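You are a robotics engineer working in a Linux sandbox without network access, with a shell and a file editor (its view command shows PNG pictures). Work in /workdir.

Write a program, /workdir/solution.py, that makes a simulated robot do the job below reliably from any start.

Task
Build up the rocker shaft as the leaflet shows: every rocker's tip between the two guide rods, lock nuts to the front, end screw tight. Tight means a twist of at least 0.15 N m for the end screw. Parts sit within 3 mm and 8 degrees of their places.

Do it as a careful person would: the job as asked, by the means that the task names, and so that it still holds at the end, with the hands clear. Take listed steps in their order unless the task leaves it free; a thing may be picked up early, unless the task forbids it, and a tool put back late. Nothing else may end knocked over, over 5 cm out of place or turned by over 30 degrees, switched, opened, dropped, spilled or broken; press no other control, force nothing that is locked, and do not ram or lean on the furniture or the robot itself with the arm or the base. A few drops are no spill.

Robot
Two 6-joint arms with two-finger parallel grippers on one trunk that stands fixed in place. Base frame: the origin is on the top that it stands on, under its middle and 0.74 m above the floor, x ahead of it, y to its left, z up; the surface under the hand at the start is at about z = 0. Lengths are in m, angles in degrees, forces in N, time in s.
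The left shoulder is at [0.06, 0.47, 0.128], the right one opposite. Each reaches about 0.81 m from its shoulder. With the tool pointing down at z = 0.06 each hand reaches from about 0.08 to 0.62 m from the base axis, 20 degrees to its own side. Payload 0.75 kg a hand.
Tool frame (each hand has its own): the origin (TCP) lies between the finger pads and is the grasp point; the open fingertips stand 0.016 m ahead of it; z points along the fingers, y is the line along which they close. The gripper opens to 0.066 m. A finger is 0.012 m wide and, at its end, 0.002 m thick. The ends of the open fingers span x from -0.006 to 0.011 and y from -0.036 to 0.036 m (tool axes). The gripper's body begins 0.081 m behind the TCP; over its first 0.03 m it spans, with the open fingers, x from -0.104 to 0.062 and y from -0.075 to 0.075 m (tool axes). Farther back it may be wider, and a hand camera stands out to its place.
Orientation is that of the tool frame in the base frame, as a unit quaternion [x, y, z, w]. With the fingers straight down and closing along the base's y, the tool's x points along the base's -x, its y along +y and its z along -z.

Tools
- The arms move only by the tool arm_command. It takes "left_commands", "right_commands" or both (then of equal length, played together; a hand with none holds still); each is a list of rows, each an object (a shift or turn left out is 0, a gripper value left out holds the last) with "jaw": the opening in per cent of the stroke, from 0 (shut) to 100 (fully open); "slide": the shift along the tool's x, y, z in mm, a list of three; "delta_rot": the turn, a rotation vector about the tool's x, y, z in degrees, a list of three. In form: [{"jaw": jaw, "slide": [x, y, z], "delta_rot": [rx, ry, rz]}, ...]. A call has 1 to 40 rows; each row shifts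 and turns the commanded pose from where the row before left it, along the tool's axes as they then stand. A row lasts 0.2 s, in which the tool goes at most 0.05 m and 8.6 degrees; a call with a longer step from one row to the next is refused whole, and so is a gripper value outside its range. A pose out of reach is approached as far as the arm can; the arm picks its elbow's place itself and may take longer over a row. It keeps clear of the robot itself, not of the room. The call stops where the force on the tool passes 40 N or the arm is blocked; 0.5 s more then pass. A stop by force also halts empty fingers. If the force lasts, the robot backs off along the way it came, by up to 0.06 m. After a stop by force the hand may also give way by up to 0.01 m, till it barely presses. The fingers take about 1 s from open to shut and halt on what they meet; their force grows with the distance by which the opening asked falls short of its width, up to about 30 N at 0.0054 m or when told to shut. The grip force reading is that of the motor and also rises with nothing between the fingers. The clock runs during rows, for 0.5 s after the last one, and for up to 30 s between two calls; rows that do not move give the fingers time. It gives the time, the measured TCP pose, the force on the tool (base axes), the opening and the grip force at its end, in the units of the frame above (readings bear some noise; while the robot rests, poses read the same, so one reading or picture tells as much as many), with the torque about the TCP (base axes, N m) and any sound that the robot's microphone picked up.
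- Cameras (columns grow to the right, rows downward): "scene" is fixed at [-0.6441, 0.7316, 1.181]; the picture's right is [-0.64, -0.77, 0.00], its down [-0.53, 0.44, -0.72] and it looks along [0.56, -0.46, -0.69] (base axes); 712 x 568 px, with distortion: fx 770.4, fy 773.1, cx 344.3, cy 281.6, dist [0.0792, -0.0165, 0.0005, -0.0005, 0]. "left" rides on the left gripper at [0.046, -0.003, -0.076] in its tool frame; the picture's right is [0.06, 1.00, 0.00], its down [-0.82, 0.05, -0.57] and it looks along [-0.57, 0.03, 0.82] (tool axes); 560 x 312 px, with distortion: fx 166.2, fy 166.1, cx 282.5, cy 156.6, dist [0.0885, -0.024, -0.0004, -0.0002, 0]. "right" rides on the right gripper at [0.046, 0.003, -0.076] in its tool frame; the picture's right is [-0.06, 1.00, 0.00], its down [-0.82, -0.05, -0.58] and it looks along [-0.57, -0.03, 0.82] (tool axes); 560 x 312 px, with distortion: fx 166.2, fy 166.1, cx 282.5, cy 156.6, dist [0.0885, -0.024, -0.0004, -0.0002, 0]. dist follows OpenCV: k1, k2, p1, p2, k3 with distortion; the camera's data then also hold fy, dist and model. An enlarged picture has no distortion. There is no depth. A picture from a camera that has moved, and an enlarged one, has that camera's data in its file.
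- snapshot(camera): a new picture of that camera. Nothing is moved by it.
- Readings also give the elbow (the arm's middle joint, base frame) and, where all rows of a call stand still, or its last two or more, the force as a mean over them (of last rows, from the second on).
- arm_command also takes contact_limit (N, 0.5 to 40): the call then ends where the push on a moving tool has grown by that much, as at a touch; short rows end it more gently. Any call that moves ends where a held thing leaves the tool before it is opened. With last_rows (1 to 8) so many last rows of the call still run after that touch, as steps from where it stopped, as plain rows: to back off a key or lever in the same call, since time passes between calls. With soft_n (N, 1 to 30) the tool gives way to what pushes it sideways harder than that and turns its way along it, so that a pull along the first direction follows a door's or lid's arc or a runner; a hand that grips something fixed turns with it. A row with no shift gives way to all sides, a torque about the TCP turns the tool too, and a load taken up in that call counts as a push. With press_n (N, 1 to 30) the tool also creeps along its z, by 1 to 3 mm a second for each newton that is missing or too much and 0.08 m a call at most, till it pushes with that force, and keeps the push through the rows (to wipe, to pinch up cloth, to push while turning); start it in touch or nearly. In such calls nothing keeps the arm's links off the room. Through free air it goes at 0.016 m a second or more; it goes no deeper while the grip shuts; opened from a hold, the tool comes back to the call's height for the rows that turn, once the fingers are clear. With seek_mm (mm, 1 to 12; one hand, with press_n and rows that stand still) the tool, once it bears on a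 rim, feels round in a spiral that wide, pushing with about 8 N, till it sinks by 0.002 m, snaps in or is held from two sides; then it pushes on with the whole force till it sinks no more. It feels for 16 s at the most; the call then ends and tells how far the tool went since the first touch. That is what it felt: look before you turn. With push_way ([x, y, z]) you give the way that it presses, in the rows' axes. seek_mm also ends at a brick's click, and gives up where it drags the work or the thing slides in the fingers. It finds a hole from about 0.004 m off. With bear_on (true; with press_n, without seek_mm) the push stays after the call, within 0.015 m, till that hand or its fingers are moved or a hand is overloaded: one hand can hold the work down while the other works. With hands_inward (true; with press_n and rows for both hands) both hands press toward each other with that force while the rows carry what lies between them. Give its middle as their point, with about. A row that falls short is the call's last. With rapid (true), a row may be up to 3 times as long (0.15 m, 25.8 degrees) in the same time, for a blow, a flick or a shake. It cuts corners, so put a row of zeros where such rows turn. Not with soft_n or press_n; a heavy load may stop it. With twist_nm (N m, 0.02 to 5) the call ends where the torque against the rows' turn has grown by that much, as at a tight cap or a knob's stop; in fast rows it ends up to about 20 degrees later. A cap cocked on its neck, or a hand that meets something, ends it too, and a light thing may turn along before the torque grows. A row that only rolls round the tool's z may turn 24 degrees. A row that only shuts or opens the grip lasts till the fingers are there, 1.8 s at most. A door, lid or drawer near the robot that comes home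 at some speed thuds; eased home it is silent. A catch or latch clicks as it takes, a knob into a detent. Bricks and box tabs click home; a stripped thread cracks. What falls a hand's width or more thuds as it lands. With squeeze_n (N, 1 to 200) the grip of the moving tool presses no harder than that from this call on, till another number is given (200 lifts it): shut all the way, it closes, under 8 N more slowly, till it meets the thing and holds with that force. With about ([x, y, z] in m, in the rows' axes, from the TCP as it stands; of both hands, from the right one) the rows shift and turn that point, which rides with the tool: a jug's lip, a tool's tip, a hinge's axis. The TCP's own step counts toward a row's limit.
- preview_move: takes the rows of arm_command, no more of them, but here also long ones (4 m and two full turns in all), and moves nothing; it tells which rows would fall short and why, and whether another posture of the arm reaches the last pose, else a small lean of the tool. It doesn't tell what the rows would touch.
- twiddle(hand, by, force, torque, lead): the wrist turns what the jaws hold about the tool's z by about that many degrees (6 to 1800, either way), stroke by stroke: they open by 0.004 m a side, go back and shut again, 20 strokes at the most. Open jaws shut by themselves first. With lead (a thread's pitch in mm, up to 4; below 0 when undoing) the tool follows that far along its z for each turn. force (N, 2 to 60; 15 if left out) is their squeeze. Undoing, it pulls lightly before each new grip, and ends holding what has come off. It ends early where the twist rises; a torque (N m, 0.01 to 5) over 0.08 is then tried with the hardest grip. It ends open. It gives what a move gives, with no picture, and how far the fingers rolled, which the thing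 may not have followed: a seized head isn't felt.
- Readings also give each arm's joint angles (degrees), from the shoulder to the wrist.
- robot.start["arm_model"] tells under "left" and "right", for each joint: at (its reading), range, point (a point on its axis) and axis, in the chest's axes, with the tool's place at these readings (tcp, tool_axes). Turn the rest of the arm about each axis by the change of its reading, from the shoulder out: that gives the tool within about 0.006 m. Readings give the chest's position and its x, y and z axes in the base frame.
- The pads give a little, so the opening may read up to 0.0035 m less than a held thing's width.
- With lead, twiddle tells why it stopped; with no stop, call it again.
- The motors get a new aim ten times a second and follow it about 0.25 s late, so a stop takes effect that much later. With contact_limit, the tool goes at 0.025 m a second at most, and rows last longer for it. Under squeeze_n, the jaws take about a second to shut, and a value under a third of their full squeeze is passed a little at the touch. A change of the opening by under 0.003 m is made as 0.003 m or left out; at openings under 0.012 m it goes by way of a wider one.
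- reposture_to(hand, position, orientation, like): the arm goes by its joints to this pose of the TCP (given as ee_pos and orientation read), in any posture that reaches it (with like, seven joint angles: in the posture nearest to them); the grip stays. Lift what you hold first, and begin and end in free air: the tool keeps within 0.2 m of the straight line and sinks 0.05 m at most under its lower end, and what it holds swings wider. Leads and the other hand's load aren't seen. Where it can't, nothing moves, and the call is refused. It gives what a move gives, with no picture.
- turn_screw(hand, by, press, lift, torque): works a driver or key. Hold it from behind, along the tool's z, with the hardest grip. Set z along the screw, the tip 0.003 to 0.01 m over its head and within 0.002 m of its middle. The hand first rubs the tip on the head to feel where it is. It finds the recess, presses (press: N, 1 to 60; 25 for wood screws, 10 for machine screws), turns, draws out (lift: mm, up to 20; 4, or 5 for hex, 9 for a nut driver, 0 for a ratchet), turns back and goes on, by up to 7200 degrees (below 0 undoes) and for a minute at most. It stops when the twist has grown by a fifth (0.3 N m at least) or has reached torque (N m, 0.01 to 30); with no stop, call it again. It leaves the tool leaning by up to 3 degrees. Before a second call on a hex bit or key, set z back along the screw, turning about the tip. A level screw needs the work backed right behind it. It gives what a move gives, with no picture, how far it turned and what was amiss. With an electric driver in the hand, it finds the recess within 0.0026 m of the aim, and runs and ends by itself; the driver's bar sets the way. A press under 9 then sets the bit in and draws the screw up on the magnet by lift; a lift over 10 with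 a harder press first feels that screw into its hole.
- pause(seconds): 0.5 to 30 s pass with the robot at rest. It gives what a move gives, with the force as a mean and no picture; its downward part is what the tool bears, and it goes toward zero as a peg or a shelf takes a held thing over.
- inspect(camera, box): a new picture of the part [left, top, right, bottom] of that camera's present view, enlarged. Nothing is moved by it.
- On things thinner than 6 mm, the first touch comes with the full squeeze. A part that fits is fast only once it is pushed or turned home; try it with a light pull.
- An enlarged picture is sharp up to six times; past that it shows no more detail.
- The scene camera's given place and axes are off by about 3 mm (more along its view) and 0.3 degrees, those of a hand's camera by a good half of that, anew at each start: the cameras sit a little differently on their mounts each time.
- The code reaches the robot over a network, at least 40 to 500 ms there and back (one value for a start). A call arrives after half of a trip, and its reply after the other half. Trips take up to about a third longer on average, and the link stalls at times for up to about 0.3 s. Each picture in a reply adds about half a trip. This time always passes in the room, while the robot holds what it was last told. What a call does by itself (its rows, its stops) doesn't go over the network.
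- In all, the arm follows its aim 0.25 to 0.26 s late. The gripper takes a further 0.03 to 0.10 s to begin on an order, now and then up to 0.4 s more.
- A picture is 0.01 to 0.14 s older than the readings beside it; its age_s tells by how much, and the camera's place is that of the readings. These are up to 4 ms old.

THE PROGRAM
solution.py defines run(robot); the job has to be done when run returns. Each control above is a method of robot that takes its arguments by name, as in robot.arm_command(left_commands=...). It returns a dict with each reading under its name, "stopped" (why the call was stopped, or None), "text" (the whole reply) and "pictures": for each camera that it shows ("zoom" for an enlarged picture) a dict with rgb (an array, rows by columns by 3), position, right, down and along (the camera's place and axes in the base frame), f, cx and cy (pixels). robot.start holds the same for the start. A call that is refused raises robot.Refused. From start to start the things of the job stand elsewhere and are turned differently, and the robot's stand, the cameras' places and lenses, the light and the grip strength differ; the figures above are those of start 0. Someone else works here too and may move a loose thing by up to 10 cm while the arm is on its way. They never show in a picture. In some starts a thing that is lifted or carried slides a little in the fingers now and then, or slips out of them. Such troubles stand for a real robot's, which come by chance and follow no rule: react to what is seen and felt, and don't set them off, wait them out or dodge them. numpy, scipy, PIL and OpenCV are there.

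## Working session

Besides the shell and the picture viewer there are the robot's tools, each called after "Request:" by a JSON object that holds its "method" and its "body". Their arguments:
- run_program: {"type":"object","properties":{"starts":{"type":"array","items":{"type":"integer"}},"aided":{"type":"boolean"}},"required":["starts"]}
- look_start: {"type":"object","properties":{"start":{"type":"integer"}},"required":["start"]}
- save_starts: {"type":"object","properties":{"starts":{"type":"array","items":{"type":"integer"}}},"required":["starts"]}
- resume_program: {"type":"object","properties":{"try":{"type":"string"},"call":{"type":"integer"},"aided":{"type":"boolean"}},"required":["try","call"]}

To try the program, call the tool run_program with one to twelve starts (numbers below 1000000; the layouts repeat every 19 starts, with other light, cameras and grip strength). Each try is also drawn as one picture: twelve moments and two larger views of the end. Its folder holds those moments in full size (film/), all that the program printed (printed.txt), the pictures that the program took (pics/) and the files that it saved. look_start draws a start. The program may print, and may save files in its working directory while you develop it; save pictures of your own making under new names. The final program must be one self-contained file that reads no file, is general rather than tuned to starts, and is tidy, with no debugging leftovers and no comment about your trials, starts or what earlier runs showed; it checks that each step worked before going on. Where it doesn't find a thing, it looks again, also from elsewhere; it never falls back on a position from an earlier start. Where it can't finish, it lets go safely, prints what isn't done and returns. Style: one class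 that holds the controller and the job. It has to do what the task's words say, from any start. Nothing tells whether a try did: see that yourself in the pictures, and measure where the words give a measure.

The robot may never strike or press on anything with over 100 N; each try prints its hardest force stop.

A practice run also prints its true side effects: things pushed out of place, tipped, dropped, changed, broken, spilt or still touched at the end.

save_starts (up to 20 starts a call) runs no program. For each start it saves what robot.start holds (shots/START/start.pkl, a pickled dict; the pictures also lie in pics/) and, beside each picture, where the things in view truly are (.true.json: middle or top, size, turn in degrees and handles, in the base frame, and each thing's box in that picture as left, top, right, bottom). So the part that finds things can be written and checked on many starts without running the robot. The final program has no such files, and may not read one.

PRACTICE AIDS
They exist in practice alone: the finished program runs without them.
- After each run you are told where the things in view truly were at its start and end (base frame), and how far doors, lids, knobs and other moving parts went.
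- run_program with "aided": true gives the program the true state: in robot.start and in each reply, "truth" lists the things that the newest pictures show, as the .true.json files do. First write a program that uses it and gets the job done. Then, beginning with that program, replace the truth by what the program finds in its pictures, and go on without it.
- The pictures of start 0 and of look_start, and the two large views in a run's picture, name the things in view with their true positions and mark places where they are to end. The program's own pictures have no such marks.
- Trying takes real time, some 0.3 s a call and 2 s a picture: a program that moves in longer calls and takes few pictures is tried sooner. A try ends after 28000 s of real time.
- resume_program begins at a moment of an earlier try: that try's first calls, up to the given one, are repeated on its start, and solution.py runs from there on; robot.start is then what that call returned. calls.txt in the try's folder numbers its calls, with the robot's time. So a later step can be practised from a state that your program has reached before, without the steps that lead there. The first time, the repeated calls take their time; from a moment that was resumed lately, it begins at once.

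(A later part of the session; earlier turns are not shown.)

```bash
cd /workdir/dev; sed -n '/MARK mount cap/,/LOSE screw/p' ../runs/033_start3/printed.txt | grep -v "^$" | tail -52 | cut -c1-200; grep -B12 -A3 "held thing left" ../runs/033_start5/printed.txt | cut -c1-220; grep NEW ../runs/033_start5/printed.txt | cut -c1-80 | head -24
```

```text
[577 t=1080 v173] MARK mount cap
[577 t=1080 v173] PICK cap [ 160.29 -260.26] yaw 0 right cost 0.0 48.0 lean 30 head -120 [ 63.26  14.16 121.41   0.11  74.4    3.05]
[578 t=1082 v173]  jaws 48.0 F=[-0.3, -2.5, -2.5] T=[0.12, 0.04, -0.01] w=47.8 g=0.0
[581 t=1090 v175]  track cap ok p [ 160.32 -260.41   -0.01] axis [-0.  0.] yaw -1.8 agree 0.93   jig [200.13  55.82]
[582 t=1094 v175]  slide [ 165.12 -252.67   33.56] err [-0.49  1.33 -1.1   0.15 -0.21 -0.08] F=[1.1, 1.2, 3.1] T=[-0.13, 0.03, 0.14] w=47.8 g=0.1
[583 t=1094 v176]  track cap ok p [ 160.32 -260.41   -0.01] axis [ 0. -0.] yaw -1.9 agree 0.81   jig [200.13  55.82]
[584 t=1096 v176]  settle [-0.49  1.54 -1.12  0.2  -0.22 -0.16] -> [ 0.08  1.03  0.09  0.26 -0.03 -0.05] 1 moves
[585 t=1097 v176]  slide [ 165.13 -252.68   20.56] err [ 0.11 -0.32  0.42 -0.32  0.05 -0.15] F=[1.5, 0.8, 2.7] T=[-0.15, 0.01, -0.02] w=47.8 g=0.1
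[586 t=1099 v176]  jaws 0 F=[-0.2, -1.5, 3.7] T=[0.19, -0.09, 0.02] w=26.5 g=32.8
[587 t=1101 v176]  slide [ 164.19 -252.3    59.5 ] err [-0.03 -1.25 -0.    0.14  0.18  0.08] F=[0.7, -0.1, -5.5] T=[0.2, 0.01, 0.02] w=26.5 g=32.6
[588 t=1101 v177]  track cap ok p [ 159.28 -257.57   38.45] axis [-2.15 -3.7 ] yaw -2.3 agree 0.99 inhand [-3.55  0.84 22.15] jig [200.13  55.82]
[590 t=1110 v178]  track cap ok p [200.91  56.84 278.71] axis [-0.29 -0.22] yaw -150.3 agree 0.94 inhand [-3.04  0.85 21.72] jig [200.13  55.82]
[591 t=1112 v178]  slide [199.38  46.17 283.35] err [-1.42 -0.46  0.44 -0.07  0.07  0.05] F=[3.5, 14.5, 5.3] T=[-0.16, 0.05, -0.11] w=26.5 g=32.5
[592 t=1112 v179]  track cap ok p [201.65  56.49 263.34] axis [ 0.   -0.99] yaw -150.5 agree 0.96 inhand [-2.83  0.85 21.64] jig [200.13  55.82]
[595 t=1117 v179]  settle [-1.52 -0.67  0.31 -0.99 -0.    0.09] -> [ 1.1  -0.99 -0.34  0.41 -0.77 -1.12] 3 moves
[596 t=1117 v180]  track cap ok p [198.93  56.93 264.3 ] axis [ 1.   -0.22] yaw -149.2 agree 0.98 inhand [-2.64  0.81 21.58] jig [200.13  55.82]
[597 t=1119 v180]  settle [ 1.2  -1.12 -0.65 -0.23 -1.   -1.19] -> [-0.25 -0.48  0.08 -0.14 -0.61 -1.07] 1 moves
[598 t=1119 v181]  track cap ok p [200.4   56.37 263.69] axis [ 0.87 -0.68] yaw -149.4 agree 0.96 inhand [-2.53  0.76 21.56] jig [200.13  55.82]
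[599 t=1122 v181]  nudge z 251.6 err [ 0.19 -0.07 -0.51 -0.4  -0.03 -0.12] F=[5.4, 14.8, 5.4] T=[-0.15, 0.03, 0.09] w=26.5 g=32.7
[600 t=1123 v181]  jaws 0 F=[2.6, 5.0, -3.1] T=[0.17, -0.01, 0.06] w=26.8 g=6.8
[601 t=1126 v181]  jaws 35.8 F=[-0.2, -3.1, -1.8] T=[0.12, 0.02, 0.03] w=35.9 g=0.1
[602 t=1128 v181]  slide [199.62  46.16 302.6 ] err [ 0.12 -0.23  0.04 -0.07  0.15 -0.23] F=[-3.8, -14.2, -8.2] T=[0.12, 0.01, 0.08] w=35.9 g=0.1
[602 t=1128 v181] MARK check_seat 
[603 t=1128 v182]  track cap ok p [199.97  55.72 252.66] axis [-0.03 -0.01] yaw -150.4 agree 1.00   jig [200.15  55.84]
[603 t=1128 v182] MARK set_screw 
[603 t=1128 v182] PICK screw [ 243.28 -282.63] yaw -79 right cost 1.2 33.0 lean 40 head -15 [ 59.56  17.85 111.81 -18.07  87.16 -19.28]
[604 t=1131 v182]  jaws 33.0 F=[-1.9, -8.5, -5.4] T=[0.04, 0.03, 0.05] w=32.0 g=0.0
[607 t=1140 v184]  track screw ok p [ 242.07 -284.11   36.  ] axis [-0.  0.] yaw -76.0 agree 1.00   jig [200.15  55.84]
[607 t=1140 v184]  track block ok p [ 311.14 -271.41    0.  ] axis [-0.  0.] yaw -79.5 agree 1.00   jig [200.15  55.84]
[608 t=1143 v184]  slide [ 242.26 -273.12   67.55] err [ 0.29 -0.05 -0.25 -0.05  0.08 -0.18] F=[0.6, 1.7, 3.1] T=[0.01, 0.02, -0.12] w=32.0 g=0.1
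[609 t=1143 v185]  track screw ok p [ 242.02 -284.08   36.  ] axis [-0.  0.] yaw -76.3 agree 0.98   jig [200.16  55.84]
[609 t=1143 v185]  track block ok p [ 311.14 -271.44    0.01] axis [-0.  0.] yaw -79.6 agree 1.00   jig [200.16  55.84]
[610 t=1145 v185]  slide [ 242.26 -273.09   54.55] err [-0.68 -0.09  1.05  0.42  0.14  0.02] F=[0.2, 0.7, 2.8] T=[-0.13, 0.07, 0.07] w=32.0 g=0.0
[611 t=1147 v185]  jaws 0 F=[0.1, -0.1, 3.6] T=[0.13, -0.02, 0.12] w=11.7 g=33.1
[612 t=1150 v185]  slide [ 242.82 -273.     93.21] err [-0.4  -1.26 -0.12 -0.26 -0.07 -0.1 ] F=[-0.9, -0.3, -5.9] T=[0.18, -0.06, -0.08] w=11.7 g=32.9
[613 t=1150 v186]  track screw ok p [ 242.07 -283.29   76.35] axis [1.13 0.45] yaw -76.5 agree 1.00 inhand [-2.5   0.82 20.42] jig [200.16  55.84]
[616 t=1163 v187]  track screw ok p [203.24  54.76 299.07] axis [-0.54  0.25] yaw 119.3 agree 0.83 inhand [-2.52  0.75 20.35] jig [200.15  55.84]
[617 t=1163 v188]  track screw ok p [203.34  54.46 299.15] axis [-0.14  1.02] yaw 119.5 agree 0.81 inhand [-2.8   0.73 20.01] jig [200.16  55.84]
[618 t=1166 v188]  nudge z 271.7 err [-0.49  0.27  0.78  0.12 -0.17 -0.29] F=[4.3, 13.2, 4.8] T=[-0.17, -0.02, -0.02] w=11.4 g=33.0
[620 t=1168 v189]  nudge z 263.2 err [-1.94 -1.4  -0.21  0.61 -0.29 -0.19] F=[1.3, 2.3, 4.9] T=[-0.04, 0.05, 0.03] w=11.4 g=33.1
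[621 t=1170 v189]  nudge z 260.7 err [ 0.24  0.83 -0.13  1.08 -0.28 -1.  ] F=[6.3, 14.1, 5.4] T=[0.04, -0.08, -0.13] w=11.4 g=33.6
[622 t=1170 v190]  track screw ok p [199.71  55.07 278.3 ] axis [0.26 0.99] yaw 121.2 agree 1.00 inhand [-2.63  0.78 20.05] jig [200.16  55.84]
[623 t=1172 v190]  jaws 0 F=[6.1, 14.5, 6.3] T=[-0.18, -0.01, -0.02] w=12.2 g=7.4
[624 t=1173 v190]  nudge z 257.7 err [-0.    0.99 -3.14  0.71 -0.1  -0.99] F=[-3.0, -7.0, -1.5] T=[-0.11, 0.12, 0.06] w=12.2 g=7.1
   [625 arm_command] stopped in row 3 (right hand): the held thing left the tool; the commanded pose is now the measured one stopped in row 3 (right hand): the held thing left the tool; the commanded 
Trying again: the arm was stopped
[625 t=1176 v190] MISHAP the arm was stopped ['set_screw', 'insert', 'nudge', 'nudge']
[626 t=1177 v190]  jaws 0 F=[0.3, 0.4, -0.3] T=[0.02, 0.11, -0.03] w=0.0 g=19.3
[626 t=1177 v190] LOSE screw [200.23  53.37 272.38]
[1255 t=1747 v770]  jaws 66.0 F=[0.1, 0.5, -1.5] T=[0.04, -0.09, -0.02] w=65.8 g=0.1
[1331 t=1833 v827] PICK exhaust [ 54.21 216.18] yaw -88 left cost 10.7 54.0 lean 36 head -30 [ 69.89 -13.68 159.99  74.16  27.1   65.54]
[1332 t=1837 v827]  jaws 54.0 F=[-0.5, 0.7, -2.0] T=[-0.11, -0.08, -0.02] w=52.9 g=0.1
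[1335 t=1841 v829]  track exhaust ok p [ 54.21 216.18   0.01] axis [-0.  0.] yaw -88.4 agree 0.99   jig [202.59   9.07]
[1336 t=1844 v829]  slide [ 59.1  224.91  34.7 ] err [ 1.94  0.5  -0.6   0.01  0.11  0.71] F=[-0.3, -1.5, 4.4] T=[0.08, 0.11, -0.03] w=52.9 g=0.1
[1337 t=1844 v830]  track exhaust ok p [ 54.21 216.19   0.01] axis [-0.    0.01] yaw -88.4 agree 0.98   jig [202.59   9.08]
[1338 t=1845 v830]  settle [ 1.8   0.78 -0.66  0.04  0.14  0.69] -> [-0.3  -0.51  0.78 -0.18  0.22  0.22] 1 moves
[1339 t=1846 v830]  slide [ 59.09 224.92  21.7 ] err [-1.75  0.84 -0.56  0.03  0.03 -0.42] F=[1.2, -2.1, 3.0] T=[0.04, 0.05, -0.09] w=52.9 g=0.0
[1340 t=1848 v830]  settle [-1.75  0.84 -1.56  0.03  0.03 -0.42] -> [-0.3  -0.44 -0.51 -0.19  0.11 -0.08] 1 moves
[1341 t=1850 v830]  jaws 0 F=[-0.9, -0.8, 1.3] T=[-0.05, -0.05, 0.15] w=30.8 g=32.1
[1342 t=1852 v830]  slide [ 57.85 226.42  60.46] err [ 0.06 -0.91  0.54 -0.47 -0.09 -0.22] F=[0.9, 0.8, -6.8] T=[-0.03, -0.01, -0.02] w=30.8 g=32.3
[1343 t=1852 v831]  track exhaust ok p [ 52.51 217.07  39.2 ] axis [0.06 0.11] yaw -96.9 agree 0.55 inhand [-2.75 -0.49 23.58] jig [202.59   9.08]
   [1344 arm_command] stopped in row 5 (left hand): the held thing left the tool; the commanded pose is now the measured one stopped in row 5 (left hand): the held thing left the tool; the commanded pose is now the measu
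Trying again: the arm was stopped on its way
[1344 t=1855 v831] MISHAP the arm was stopped on its way ['mount', 'thread', 'travel']
[1345 t=1856 v831]  jaws 0 F=[0.4, -1.7, 1.5] T=[0.12, 0.06, -0.05] w=0.0 g=25.3
[5 t=14 v2] NEW jig [201.29   5.08] 0
[14 t=43 v5] NEW intake [276.15 167.85] -84
[14 t=43 v5] NEW intake [178.59 155.8 ] -72
[14 t=43 v5] NEW exhaust [202.52 257.29] -120
[15 t=43 v6] NEW pedestal [298.76 -71.19] -96
[15 t=43 v6] NEW sleeve [ 223.88 -120.48] 0
[16 t=43 v7] NEW collar [ 30.47 -74.89] 0
[18 t=49 v8] NEW exhaust [294.42 301.48] -108
[20 t=49 v10] NEW intake [81.19 99.85] -72
[24 t=55 v13] NEW exhaust [ 54.3  216.45] -84
[26 t=61 v14] NEW pedestal [ 104.72 -195.49] -96
[26 t=61 v14] NEW sleeve [ 331.36 -191.54] 0
[26 t=61 v14] NEW sleeve [ 240.67 -193.52] 0
[31 t=66 v18] NEW block [  70.69 -312.61] 72
[31 t=66 v18] NEW screw [  83.5  -317.55] -109
[31 t=66 v18] NEW key [ 149.87 -339.8 ] -109
[31 t=66 v18] NEW cap [ 232.68 -313.46] 0
[33 t=66 v20] NEW pedestal [ 380.88 -142.37] -96
[1349 t=1861 v832] NEW exhaust [-26.51 239.99] -108
[1447 t=1982 v904] NEW pedestal [-159.2   329.23] -60
[1447 t=1982 v904] NEW sleeve [-160.59  367.8 ] 0
[1447 t=1982 v904] NEW sleeve [-147.3   199.73] 0
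[1458 t=2004 v907] NEW exhaust [-40.44 234.37] -144
```

```bash
cd /workdir; wc -l dev/src/*.py
```

```text
  368 dev/src/a_head.py
  342 dev/src/b_est.py
  270 dev/src/c_find.py
  210 dev/src/d_move.py
  342 dev/src/e_hand.py
  269 dev/src/f_screw.py
   67 dev/src/g_job.py
 1868 total
```

```bash
cd /workdir; cat dev/src/a_head.py
```

```text
"""Builds up the rocker shaft on its jig.

Lengths are in mm and angles in degrees, in the base frame unless a name says otherwise.
The arms' readings are several degrees off, so a Kalman filter keeps each arm's calibration
together with the poses of the jig and the parts, and corrects all of them from the edges
seen in every hand picture.
"""
from itertools import combinations, islice, product
from types import SimpleNamespace as Record

import cv2
import numpy as np
from scipy.linalg import block_diag
from scipy.spatial import ConvexHull
from scipy.spatial.transform import Rotation

# The leaflet's order, from the foot of the shaft upward.
ORDER = ['collar', 'exhaust', 'pedestal', 'intake', 'sleeve', 'intake', 'pedestal', 'exhaust',
         'sleeve', 'exhaust', 'pedestal', 'intake', 'collar', 'cap']
ROCKERS = ('exhaust', 'intake')
ROUND = ('collar', 'sleeve', 'cap', 'screw')
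UP = np.array([0., 0., 1.])
TABLE = np.array([[-200., -520.], [600., 520.]])            # where things are looked for
ON_TABLE = [10, 10, 0.05, 0.02, 0.02, 15]                   # doubt about a thing that stands there
IN_HAND = [2, 1, 2, 2, 4, 2]                                # and about one just taken, in tool axes
SLIP = [0.15, 0.05, 0.15, 0.5, 0.8, 0.3]                    # how far it may move there unseen
PLAIN_MATCH, SURE_MATCH = 0.55, 0.66                        # scores to know a thing again, and anew
SURVEY_LINES = (220, 110, 330, 170)                         # x of the lines from which the hands look
TILES = [(188, 100, 378, 206), (110, 5, 300, 111), (265, 5, 455, 111)]  # what the open fingers leave free

# Arm: a shoulder, an elbow and a spherical wrist. SIDE is the sign of a shoulder's y.
SIDE = {'left': 1, 'right': -1}
OTHER = {'left': 'right', 'right': 'left'}
SHOULDER = np.array([60., 470., 128.])
UPPER_ARM, ARM_KINK = np.hypot(300, 60), np.degrees(np.arctan2(60, 300))
FOREARM, WRIST_TO_TCP = 300., 199.74
TOOL_AXES = np.array([[0., 0, 1], [0, 1, 0], [-1, 0, 0]])
JOINT_MIN = np.array([-58., -100, 28, -170, 8, -172])
JOINT_MAX = np.array([75.5, 66, 172, 170, 123, 172])
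SAG = np.array([0, 0.13, 0.115, 0.45, 0.38, 0])             # how far a joint gives to its load
PLAY = np.array([0.3, 0.07, 0.2, 0.12, 0.15, 0.25])         # friction's dead band, each way
PLAY_BY_LOAD = np.array([0, 0.075, 0.07, 0, 0, 0])
STEP_SCATTER = np.array([0.08, 0.08, 0.1, 0.2, 0.18, 0.2])  # of a joint's step, from stick-slip
STROKE = 66.
LIGHT_GRIP = 5.                                             # N; lets a part find its own way
STROKE_ANGLE = 160.                                         # of one twirl of the screw
HOVER = 40.                                                 # how high a hand waits over a place
SQUARELY = np.array([1, 1, 0.6, 1, 1, 0.5])                 # weights of a pose's error in mm and degrees
CENTRED = np.array([1, 1, 0.3, 0.5, 0.5, 0.3])
FINGERTIP = np.array([2.6, 0., 16.3])                       # middle of the tips, tool axes
TIP_CORNER = np.array([7.8, 0., 16.5])                      # and their corner on the camera's side
THREADED = 224.                                             # as low as a hand can hold a part on the shaft
SHORT_FALL = 60.                                            # a part may slide so far down the shaft by itself
LIFT_TOP, LIFT_BACK = 197., 35.                             # where the other hand takes over, and its way in
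TIGHT = 0.6                                                 # N m at the wrist, 0.15 of which is its friction
ATTEMPTS = 5

# An arm's calibration, and how little is known of it at first.
OFFSET, BASE, MOUNT_TURN, MOUNT_SHIFT, WOBBLE = (slice(0, 6), slice(6, 9), slice(9, 12),
                                                 slice(12, 15), slice(15, 21))
WOBBLE_SIGMA = np.array([0.05, 0.07, 0.07, 0.15, 0.15, 0.15])
ARM_SIGMA = np.r_[1, 1, 1, 2.5, 2.5, 2.5, [7] * 3, [0.25] * 3, [1.2] * 3, WOBBLE_SIGMA]


def turn(axis, angle):
    """Rotation about the x, y or z axis (0, 1, 2)."""
    c, s = np.cos(np.radians(angle)), np.sin(np.radians(angle))
    i, j = (axis + 1) % 3, (axis + 2) % 3
    matrix = np.eye(3)
    matrix[i, i], matrix[i, j], matrix[j, i], matrix[j, j] = c, -s, s, c
    return matrix


def from_rotvec(vector):
    return cv2.Rodrigues(np.radians(vector))[0]


def to_rotvec(matrix):
    return Rotation.from_matrix(matrix).as_rotvec(degrees=True)


def yaw_of(matrix):
    return np.degrees(np.arctan2(matrix[1, 0], matrix[0, 0]))


def wrap(angle):
    return (angle + 180) % 360 - 180


def leaning(heading, lean, side_lean=0.):
    """Tool axes with the fingers down and toward a heading; lean > 0 has the camera on top."""
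    return turn(2, heading + 180) @ turn(0, side_lean) @ turn(1, 180 + lean)


def aim_at(p, R, point=FINGERTIP, weights=SQUARELY):
    """A pose for the tool, with the point of the tool that matters and how its errors count."""
    return Record(p=p, R=R, point=point, weights=weights)


def forward(hand, q):
    """TCP, tool axes and elbow of the nominal arm."""
    sign = -SIDE[hand]
    swing = turn(2, sign * q[0])
    elbow = SHOULDER * [1, -sign, 1] + (swing @ turn(1, q[1] + ARM_KINK))[:, 2] * UPPER_ARM
    forearm = swing @ turn(1, q[1] + q[2] - 90)
    wrist = forearm @ turn(0, sign * q[3]) @ turn(1, q[4]) @ turn(0, sign * q[5])
    return elbow + forearm[:, 0] * FOREARM + wrist[:, 0] * WRIST_TO_TCP, wrist @ TOOL_AXES, elbow


def inverse(hand, p, R):
    """Joint angles of the nominal arm, or None beyond its reach."""
    sign = -SIDE[hand]
    wrist = p - R[:, 2] * WRIST_TO_TCP - SHOULDER * [1, -sign, 1]
    out, span = np.hypot(*wrist[:2]), np.linalg.norm(wrist)
    if not 60 < span < UPPER_ARM + FOREARM:
        return None
    shoulder = np.arccos((UPPER_ARM ** 2 + span ** 2 - FOREARM ** 2) / (2 * UPPER_ARM * span))
    elbow = np.arccos((UPPER_ARM ** 2 + FOREARM ** 2 - span ** 2) / (2 * UPPER_ARM * FOREARM))
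    swing = np.degrees(np.arctan2(wrist[1], wrist[0]))
    q2 = np.degrees(np.arctan2(out, wrist[2]) - shoulder) - ARM_KINK
    q3 = 180 - np.degrees(elbow) + ARM_KINK
    M = (turn(2, swing) @ turn(1, q2 + q3 - 90)).T @ R @ TOOL_AXES.T
    q4, q5, q6 = np.degrees([np.arctan2(M[1, 0], -M[2, 0]), np.arccos(np.clip(M[0, 0], -1, 1)),
                             np.arctan2(M[0, 1], M[0, 2])])
    return np.array([sign * swing, q2, q3, sign * q4, q5, sign * q6])


def gravity_load(hand, q):
    """The weight's torque on each joint, in a unit that SAG and PLAY_BY_LOAD go by."""
    def energy(angles):
        p, R, elbow = forward(hand, angles)
        return 0.8 * elbow[2] + 1.6 * p[2] - (0.6 * WRIST_TO_TCP + 100) * R[2, 2]

    return (np.array([energy(q + step) for step in 0.01 * np.eye(6)]) - energy(q)) / np.radians(1)


# Shapes, made of convex solids.

def circle(radius, x=0., y=0., corners=24):
    angles = np.arange(corners) * 2 * np.pi / corners
    return np.c_[np.cos(angles), np.sin(angles)] * radius * (1 + 3.3 / corners ** 2) + [x, y]


def polygon(width, corners, first=0.):
    """A regular outline, so wide across its flats, with its first corner at that angle."""
    angles = np.radians(first + np.arange(corners) * 360 / corners)
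    return np.c_[np.cos(angles), np.sin(angles)] * width / 2 / np.cos(np.pi / corners)


def rectangle(x0, x1, y0, y1):
    return np.array([(x0, y0), (x1, y0), (x1, y1), (x0, y1)], float)


def mirrored(half):
    return np.array(half + [(x, -y) for x, y in half[::-1]], float)


def level(outline, z):
    return np.c_[outline, np.full(len(outline), float(z))]


def hull(*layers, bore=0., plain=True):
    """The solid round these points; plain: its outline shows plainly in pictures."""
    points = np.concatenate(layers).astype(float)
    mesh = ConvexHull(points)
    pairs = np.array([(face, other) for face, others in enumerate(mesh.neighbors) for other in others
                      if face < other and mesh.equations[face, :3] @ mesh.equations[other, :3] < 0.99999])
    ends = points[[np.intersect1d(*mesh.simplices[pair]) for pair in pairs]]
    low, high = points.min(0), points.max(0)
    return Record(corners=points[mesh.vertices], planes=np.unique(mesh.equations.round(6), axis=0),
                  ends=ends, faces=mesh.equations[pairs], middle=points.mean(0), low=low, high=high,
                  size=np.linalg.norm(points - points.mean(0), axis=1).max(), bore=bore, plain=plain)


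def prism(outline, bottom, top, **options):
    return hull(level(outline, bottom), level(outline, top), **options)


def shape(height, solids, rims=(), fine_rims=()):
    """rims are (radius, z) of circles about the z axis; the fine ones show only from close by."""
    return Record(height=height, solids=solids, rims=list(rims), fine_rims=list(fine_rims))


def bored(outline, height, *extras):
    return shape(height, [prism(outline, 0.3, height - 0.3, bore=BORE), *extras], [(BORE, height - CHAMFER)],
                 [(BORE + CHAMFER, height), (BORE, CHAMFER)])


BORE, CHAMFER = 9.15, 1.4
SHAFT_TOP, SEAT = 257.6, 36.
CAP_SEAT, CAP_TOP, SCREW_DROPPED = 253.6, 264.6, 272.1
SCREW_HEAD, SCREW_LENGTH, SCREW_PITCH = 8., 18., 1.25
SCREW_IN_BLOCK, KEY_IN_BLOCK = np.array([0., -70., 36.]), np.array([0., 0., 6.])
HANDLE = np.array([0., 0., 76.])                            # the middle of the key's T-handle
LEAFLET = np.array([(-210., -97, 0), (210, -97, 0), (210, 38, 265), (-210, 38, 265)])
ROCKER = bored(mirrored([(44.5, 2), (40, 6), (3.6, 15.25), (-3, 15.25), (-28.5, 7.6), (-33.2, 3)]), 16,
               prism(rectangle(-29, -20, -17, 15), 3, 13, plain=False))
SHAPES = {
    'exhaust': ROCKER,
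    'intake': ROCKER,
    'pedestal': bored(mirrored([(28, 19), (4, 19), (-9.3, 11.1), (-12.6, 7.25), (-14.3, 2.5)])[:, ::-1], 20),
    'sleeve': bored(circle(12.9), 20),
    'collar': bored(circle(13.95), 10),
    'cap': shape(11, [prism(circle(13.95), 0.5, 10.5, bore=4.3)], [(4.3, 10.2)]),
    'screw': shape(SCREW_HEAD, [prism(circle(6.5), 0, 7.6), prism(circle(4), -17.4, 0)]),
    'key': shape(84, [prism(polygon(6, 6), 0, 55), hull(level(circle(4.5), 55), level(circle(6.3), 68)),
                      hull(*[np.roll(level(polygon(width, 8, 22.5), x), 1, 1) + HANDLE
                             for width, x in ((9, -32), (16, -27.5), (16, 27.5), (9, 32))])]),
    # The block's origin lies under the key's hole.
    'block': shape(36, [prism(rectangle(-30, 30, -95, 25), 0, 35.5)], [], [(4.75, 36)]),
    # The leaflet's stand has a margin all round, as only the scene camera measures it.
    'leaflet': shape(275, [hull(level(rectangle(-230, 230, -110, 110), 0), level(rectangle(-230, 230, 28, 55), 275))]),
    # The jig's x points from the shaft to the fence; the rods stand at -y.
    'jig': shape(SHAFT_TOP, [
        hull(level(circle(9), SEAT), level(circle(9), SHAFT_TOP - 1.5), level(circle(7.5), SHAFT_TOP), bore=4.),
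        prism(rectangle(-54, 54, -68.9, 68.9), 0, 10),
        prism(rectangle(-20, 29, -20, 20), 10, SEAT, plain=False),
        hull(level(rectangle(29.2, 37.2, -20, 20), 10), level(rectangle(29.2, 37.2, -20, 20), 230.5),
             level(rectangle(33, 37.2, -20, 20), 237.5)),
        *[hull(level(circle(2.9, x, -35.9, 12), 10), level(circle(2.9, x, -35.9, 12), 237.5), [(x, -35.9, 240.5)])
          for x in (-13.5, 13.5)],
        *[prism(circle(4.6, x, y, 12), 10, 14) for x in (-44.3, 44.3) for y in (-59.4, 59.4)]],
        [(4., SHAFT_TOP - 0.8)], [(7.5, SHAFT_TOP)]),
    'trunk': shape(700, [prism(circle(52), 0, 72), prism(rectangle(-45, 40, -40, 40), 72, 135),
                         hull(level(circle(30), 100), level(circle(30, -160), 560)),
                         *[prism(circle(105, 60, y, 8), 0, 30) for y in (-470, 470)],
                         *[prism(circle(70, 60, y, 8), 30, 130) for y in (-470, 470)]]),
}
# Ways to grip a part: the point between the fingertips, the hand's heading, the width, a cost
# and, for the key, a lean to the side.
ROCKER_GRIPS = [((0.3, 0, 8), ahead + skew, width, cost) for ahead in (0, 180) for sign in (1, -1)
                for skew, width, cost in ((0, 30.5, 0), (15 * sign, 31, 2), (30 * sign, 34, 6), (45 * sign, 41, 12))
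                if skew or sign > 0]
GRIPS = {
    'exhaust': ROCKER_GRIPS,
    'intake': ROCKER_GRIPS,
    'key': [(HANDLE + 4 * leaning(heading, 0, side)[:, 2] + 16 * bool(side) * turn(2, heading)[:, 0],
             heading, 16, 8 * bool(side), side) for heading in (0, 180) for side in (0, 45, -45)],
    'pedestal': [((0, 6.8, 10), heading, 42.5, 0) for heading in (0, 180)]
                + [((0, 14, 10), heading, 38, 1) for heading in (90, 270)]
                + [((5.4 * sign, 8, 10), ahead - 34 * sign, 48, 3) for ahead in (0, 180) for sign in (1, -1)],
    **{kind: [((0, 0, z), heading, width, 0) for heading in range(0, 360, 15)]
       for kind, z, width in (('collar', 5.5, 28), ('cap', 6, 28), ('sleeve', 10, 26), ('screw', 4.5, 13))},
}
THREADING_LEANS = (30, 36, 24, 18, 41)                      # the camera then looks down the bore
ALL_LEANS = THREADING_LEANS + (10, 0, -15, -30, -40, -46, -51)
# The finger on the tool's +y side when the jaws are shut, and the boxes that hold the rest of a hand.
FINGER = hull([(-2.6, 0, 16.5), (7.8, 0, 16.5), (-2.6, 1.6, 16.5), (7.8, 1.6, 16.5),
               (-27, 7, -56), (28, 5, -50), (-27, 24, -56), (29, 24, -48),
               (-20, 7, -81), (20, 7, -81), (-20, 26, -81), (20, 26, -81)])
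PALM = [((-32, 35), (-75, 75), (-111, -81)), ((35, 62), (-16, 16), (-111, -81)),
        ((-104, -45), (-30, 30), (-125, -92)), ((-75, -32), (-30, 30), (-150, -81))]
SHAPES['finger'] = shape(0, [FINGER])
SHAPES['palm'] = shape(0, [*(prism(rectangle(*x, *y), *z) for x, y, z in PALM), prism(circle(45, corners=8), -240, -111)])


def along_segments(ends, lengths, spacing):
    """Points spread evenly over line segments, and the segment that each lies on."""
    total = np.cumsum(lengths)
    count = max(8, int(total[-1] / spacing))
    places = (np.arange(count) + 0.5) * total[-1] / count
    index = np.searchsorted(total, places)
    back = (total[index] - places) / lengths[index]
    return ends[index, 1] + back[:, None] * (ends[index, 0] - ends[index, 1]), index


def wire(solid, spacing):
    """Points along a solid's edges."""
    lengths = np.linalg.norm(solid.ends[:, 1] - solid.ends[:, 0], axis=1)
    return np.r_[solid.corners, along_segments(solid.ends, lengths, spacing)[0]]


def box_points(x, y, z):
    return np.array(list(product(*(np.linspace(a, b, int((b - a) / 14) + 2) for a, b in (x, y, z)))))


FINGER_POINTS = wire(FINGER, 9)
PALM_POINTS = np.concatenate([box_points(*box) for box in PALM])


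def shape_edges(form, eye, spacing, fine):
    """Points, tangents and loop numbers of the edges that a shape shows to an eye.

    spacing is an angle in radians. Seen from the eye, a tangent has the material on its left.
    """
    points, tangents = [], []
    for solid in form.solids:
        facing = solid.faces @ np.r_[eye, 1] > 0
        ends = solid.ends[facing[:, 0] != facing[:, 1]]
        if solid.plain and len(ends):
            rays = (ends - eye) / np.linalg.norm(ends - eye, axis=2, keepdims=True)
            sweep = np.cross(rays[:, 0], rays[:, 1])
            sides = (ends[:, 1] - ends[:, 0]) * np.sign(sweep @ (eye - solid.middle))[:, None]
            spots, index = along_segments(ends, np.linalg.norm(sweep, axis=1) + 1e-9, spacing)
            points.append(spots)
            tangents.append(sides[index] / (np.linalg.norm(sides[index], axis=1, keepdims=True) + 1e-9))
    for radius, z in form.rims + (form.fine_rims if fine else []):
        ring = circle(1, corners=max(12, int(2 * np.pi * radius / spacing / np.linalg.norm(eye - z * UP))))
        ring /= ring[0, 0]
        points.append(level(ring * radius, z))
        tangents.append(level(ring[:, ::-1] * [1, -1], 0))
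    loops = np.repeat(np.arange(len(points)), [len(loop) for loop in points])
    return np.concatenate(points), np.concatenate(tangents), loops


def blocks_view(solid, eye, points, margin):
    """Which points lie behind a solid grown by the margin, all in the solid's frame."""
    rays = points - eye
    toward = solid.middle - eye
    if (np.linalg.norm(np.cross(rays, toward), axis=1) / np.linalg.norm(rays, axis=1)).min() > solid.size + margin:
        return np.zeros(len(points), bool)
    rate = rays @ solid.planes[:, :3].T
    cross = (margin - solid.planes @ np.r_[eye, 1]) / np.where(np.abs(rate) < 1e-9, 1e-9, rate)
    enter = np.where(rate < 0, cross, 0).max(1)
    hidden = enter < np.where(rate >= 0, cross, 1).min(1, initial=1)
    if solid.bore:
        ends = (solid.high[2] - 1.2, solid.low[2] + 1.2)
        shares = [np.clip((z - eye[2]) / np.where(rays[:, 2] == 0, 1e-9, rays[:, 2]), 0, 1) for z in ends]
        radii = [np.linalg.norm(eye[:2] + rays[:, :2] * share[:, None], axis=1) for share in shares]
        hidden &= np.maximum(*radii) > solid.bore - margin
    return hidden


# Pictures.

def sample(image, pixels):
    pixels = pixels.astype(np.float32)
    flat = pixels.reshape(-1, pixels.shape[-2], 2)
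    values = cv2.remap(image, flat[..., 0], flat[..., 1], cv2.INTER_LINEAR, borderMode=cv2.BORDER_REPLICATE)
    return values.reshape(pixels.shape[:-1] + image.shape[2:])


def colour_of(rgb, background):
    """Lightness, redness and yellowness against the background, as logarithms."""
    red, green, blue = np.moveaxis(np.log((rgb + 4) / (background + 4)), -1, 0)
    return (red + green + blue) / 3, red - green, green - blue


def edge_field(image, blur):
    """The structure tensor of a picture, in a form from which edge_strength reads."""
    smooth = cv2.GaussianBlur(image, (0, 0), blur)
    gx, gy = (cv2.Sobel(smooth, cv2.CV_32F, *order, scale=blur / 8) for order in ((1, 0), (0, 1)))
    return np.dstack([(gx * gx - gy * gy).sum(2), 2 * (gx * gy).sum(2)])


def edge_strength(field, pixels, normals):
    """0 to 1: how plainly an edge with that normal runs through each pixel."""
    tensor = sample(field, pixels)
    nx, ny = normals[..., 0], normals[..., 1]
    across = np.maximum(tensor[..., 0] * (nx * nx - ny * ny) + tensor[..., 1] * 2 * nx * ny, 0)
    return across / (across + 0.3 ** 2)


def measure_edges(image, pixels, normals, reach):
    """Offset along each normal to the plainest edge near by, and that edge's weight."""
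    offsets = np.arange(-reach - 1.5, reach + 1.6, 0.5)
    line = pixels[:, None] + offsets[:, None] * normals[:, None]
    along = normals[:, None, ::-1] * [1.2, -1.2]
    profile = sum(sample(image, line + k * along) for k in (-1, 0, 1)) / 3
    slope, offsets = np.linalg.norm(profile[:, 4:] - profile[:, :-4], axis=2), offsets[2:-2]
    peak = (slope[:, 1:-1] >= slope[:, :-2]) & (slope[:, 1:-1] >= slope[:, 2:])
    best = np.argmax(peak * slope[:, 1:-1] * np.exp(-(offsets[1:-1] / reach) ** 2), 1) + 1
    rows = np.arange(len(best))
    before, at, after = (slope[rows, best + k] for k in (-1, 0, 1))
    fraction = np.clip(0.5 * (before - after) / np.minimum(before - 2 * at + after, -1e-6), -1, 1)
    return offsets[best] + 0.5 * fraction, peak[rows, best - 1] * at ** 2 / (at ** 2 + 0.5 ** 2)
```

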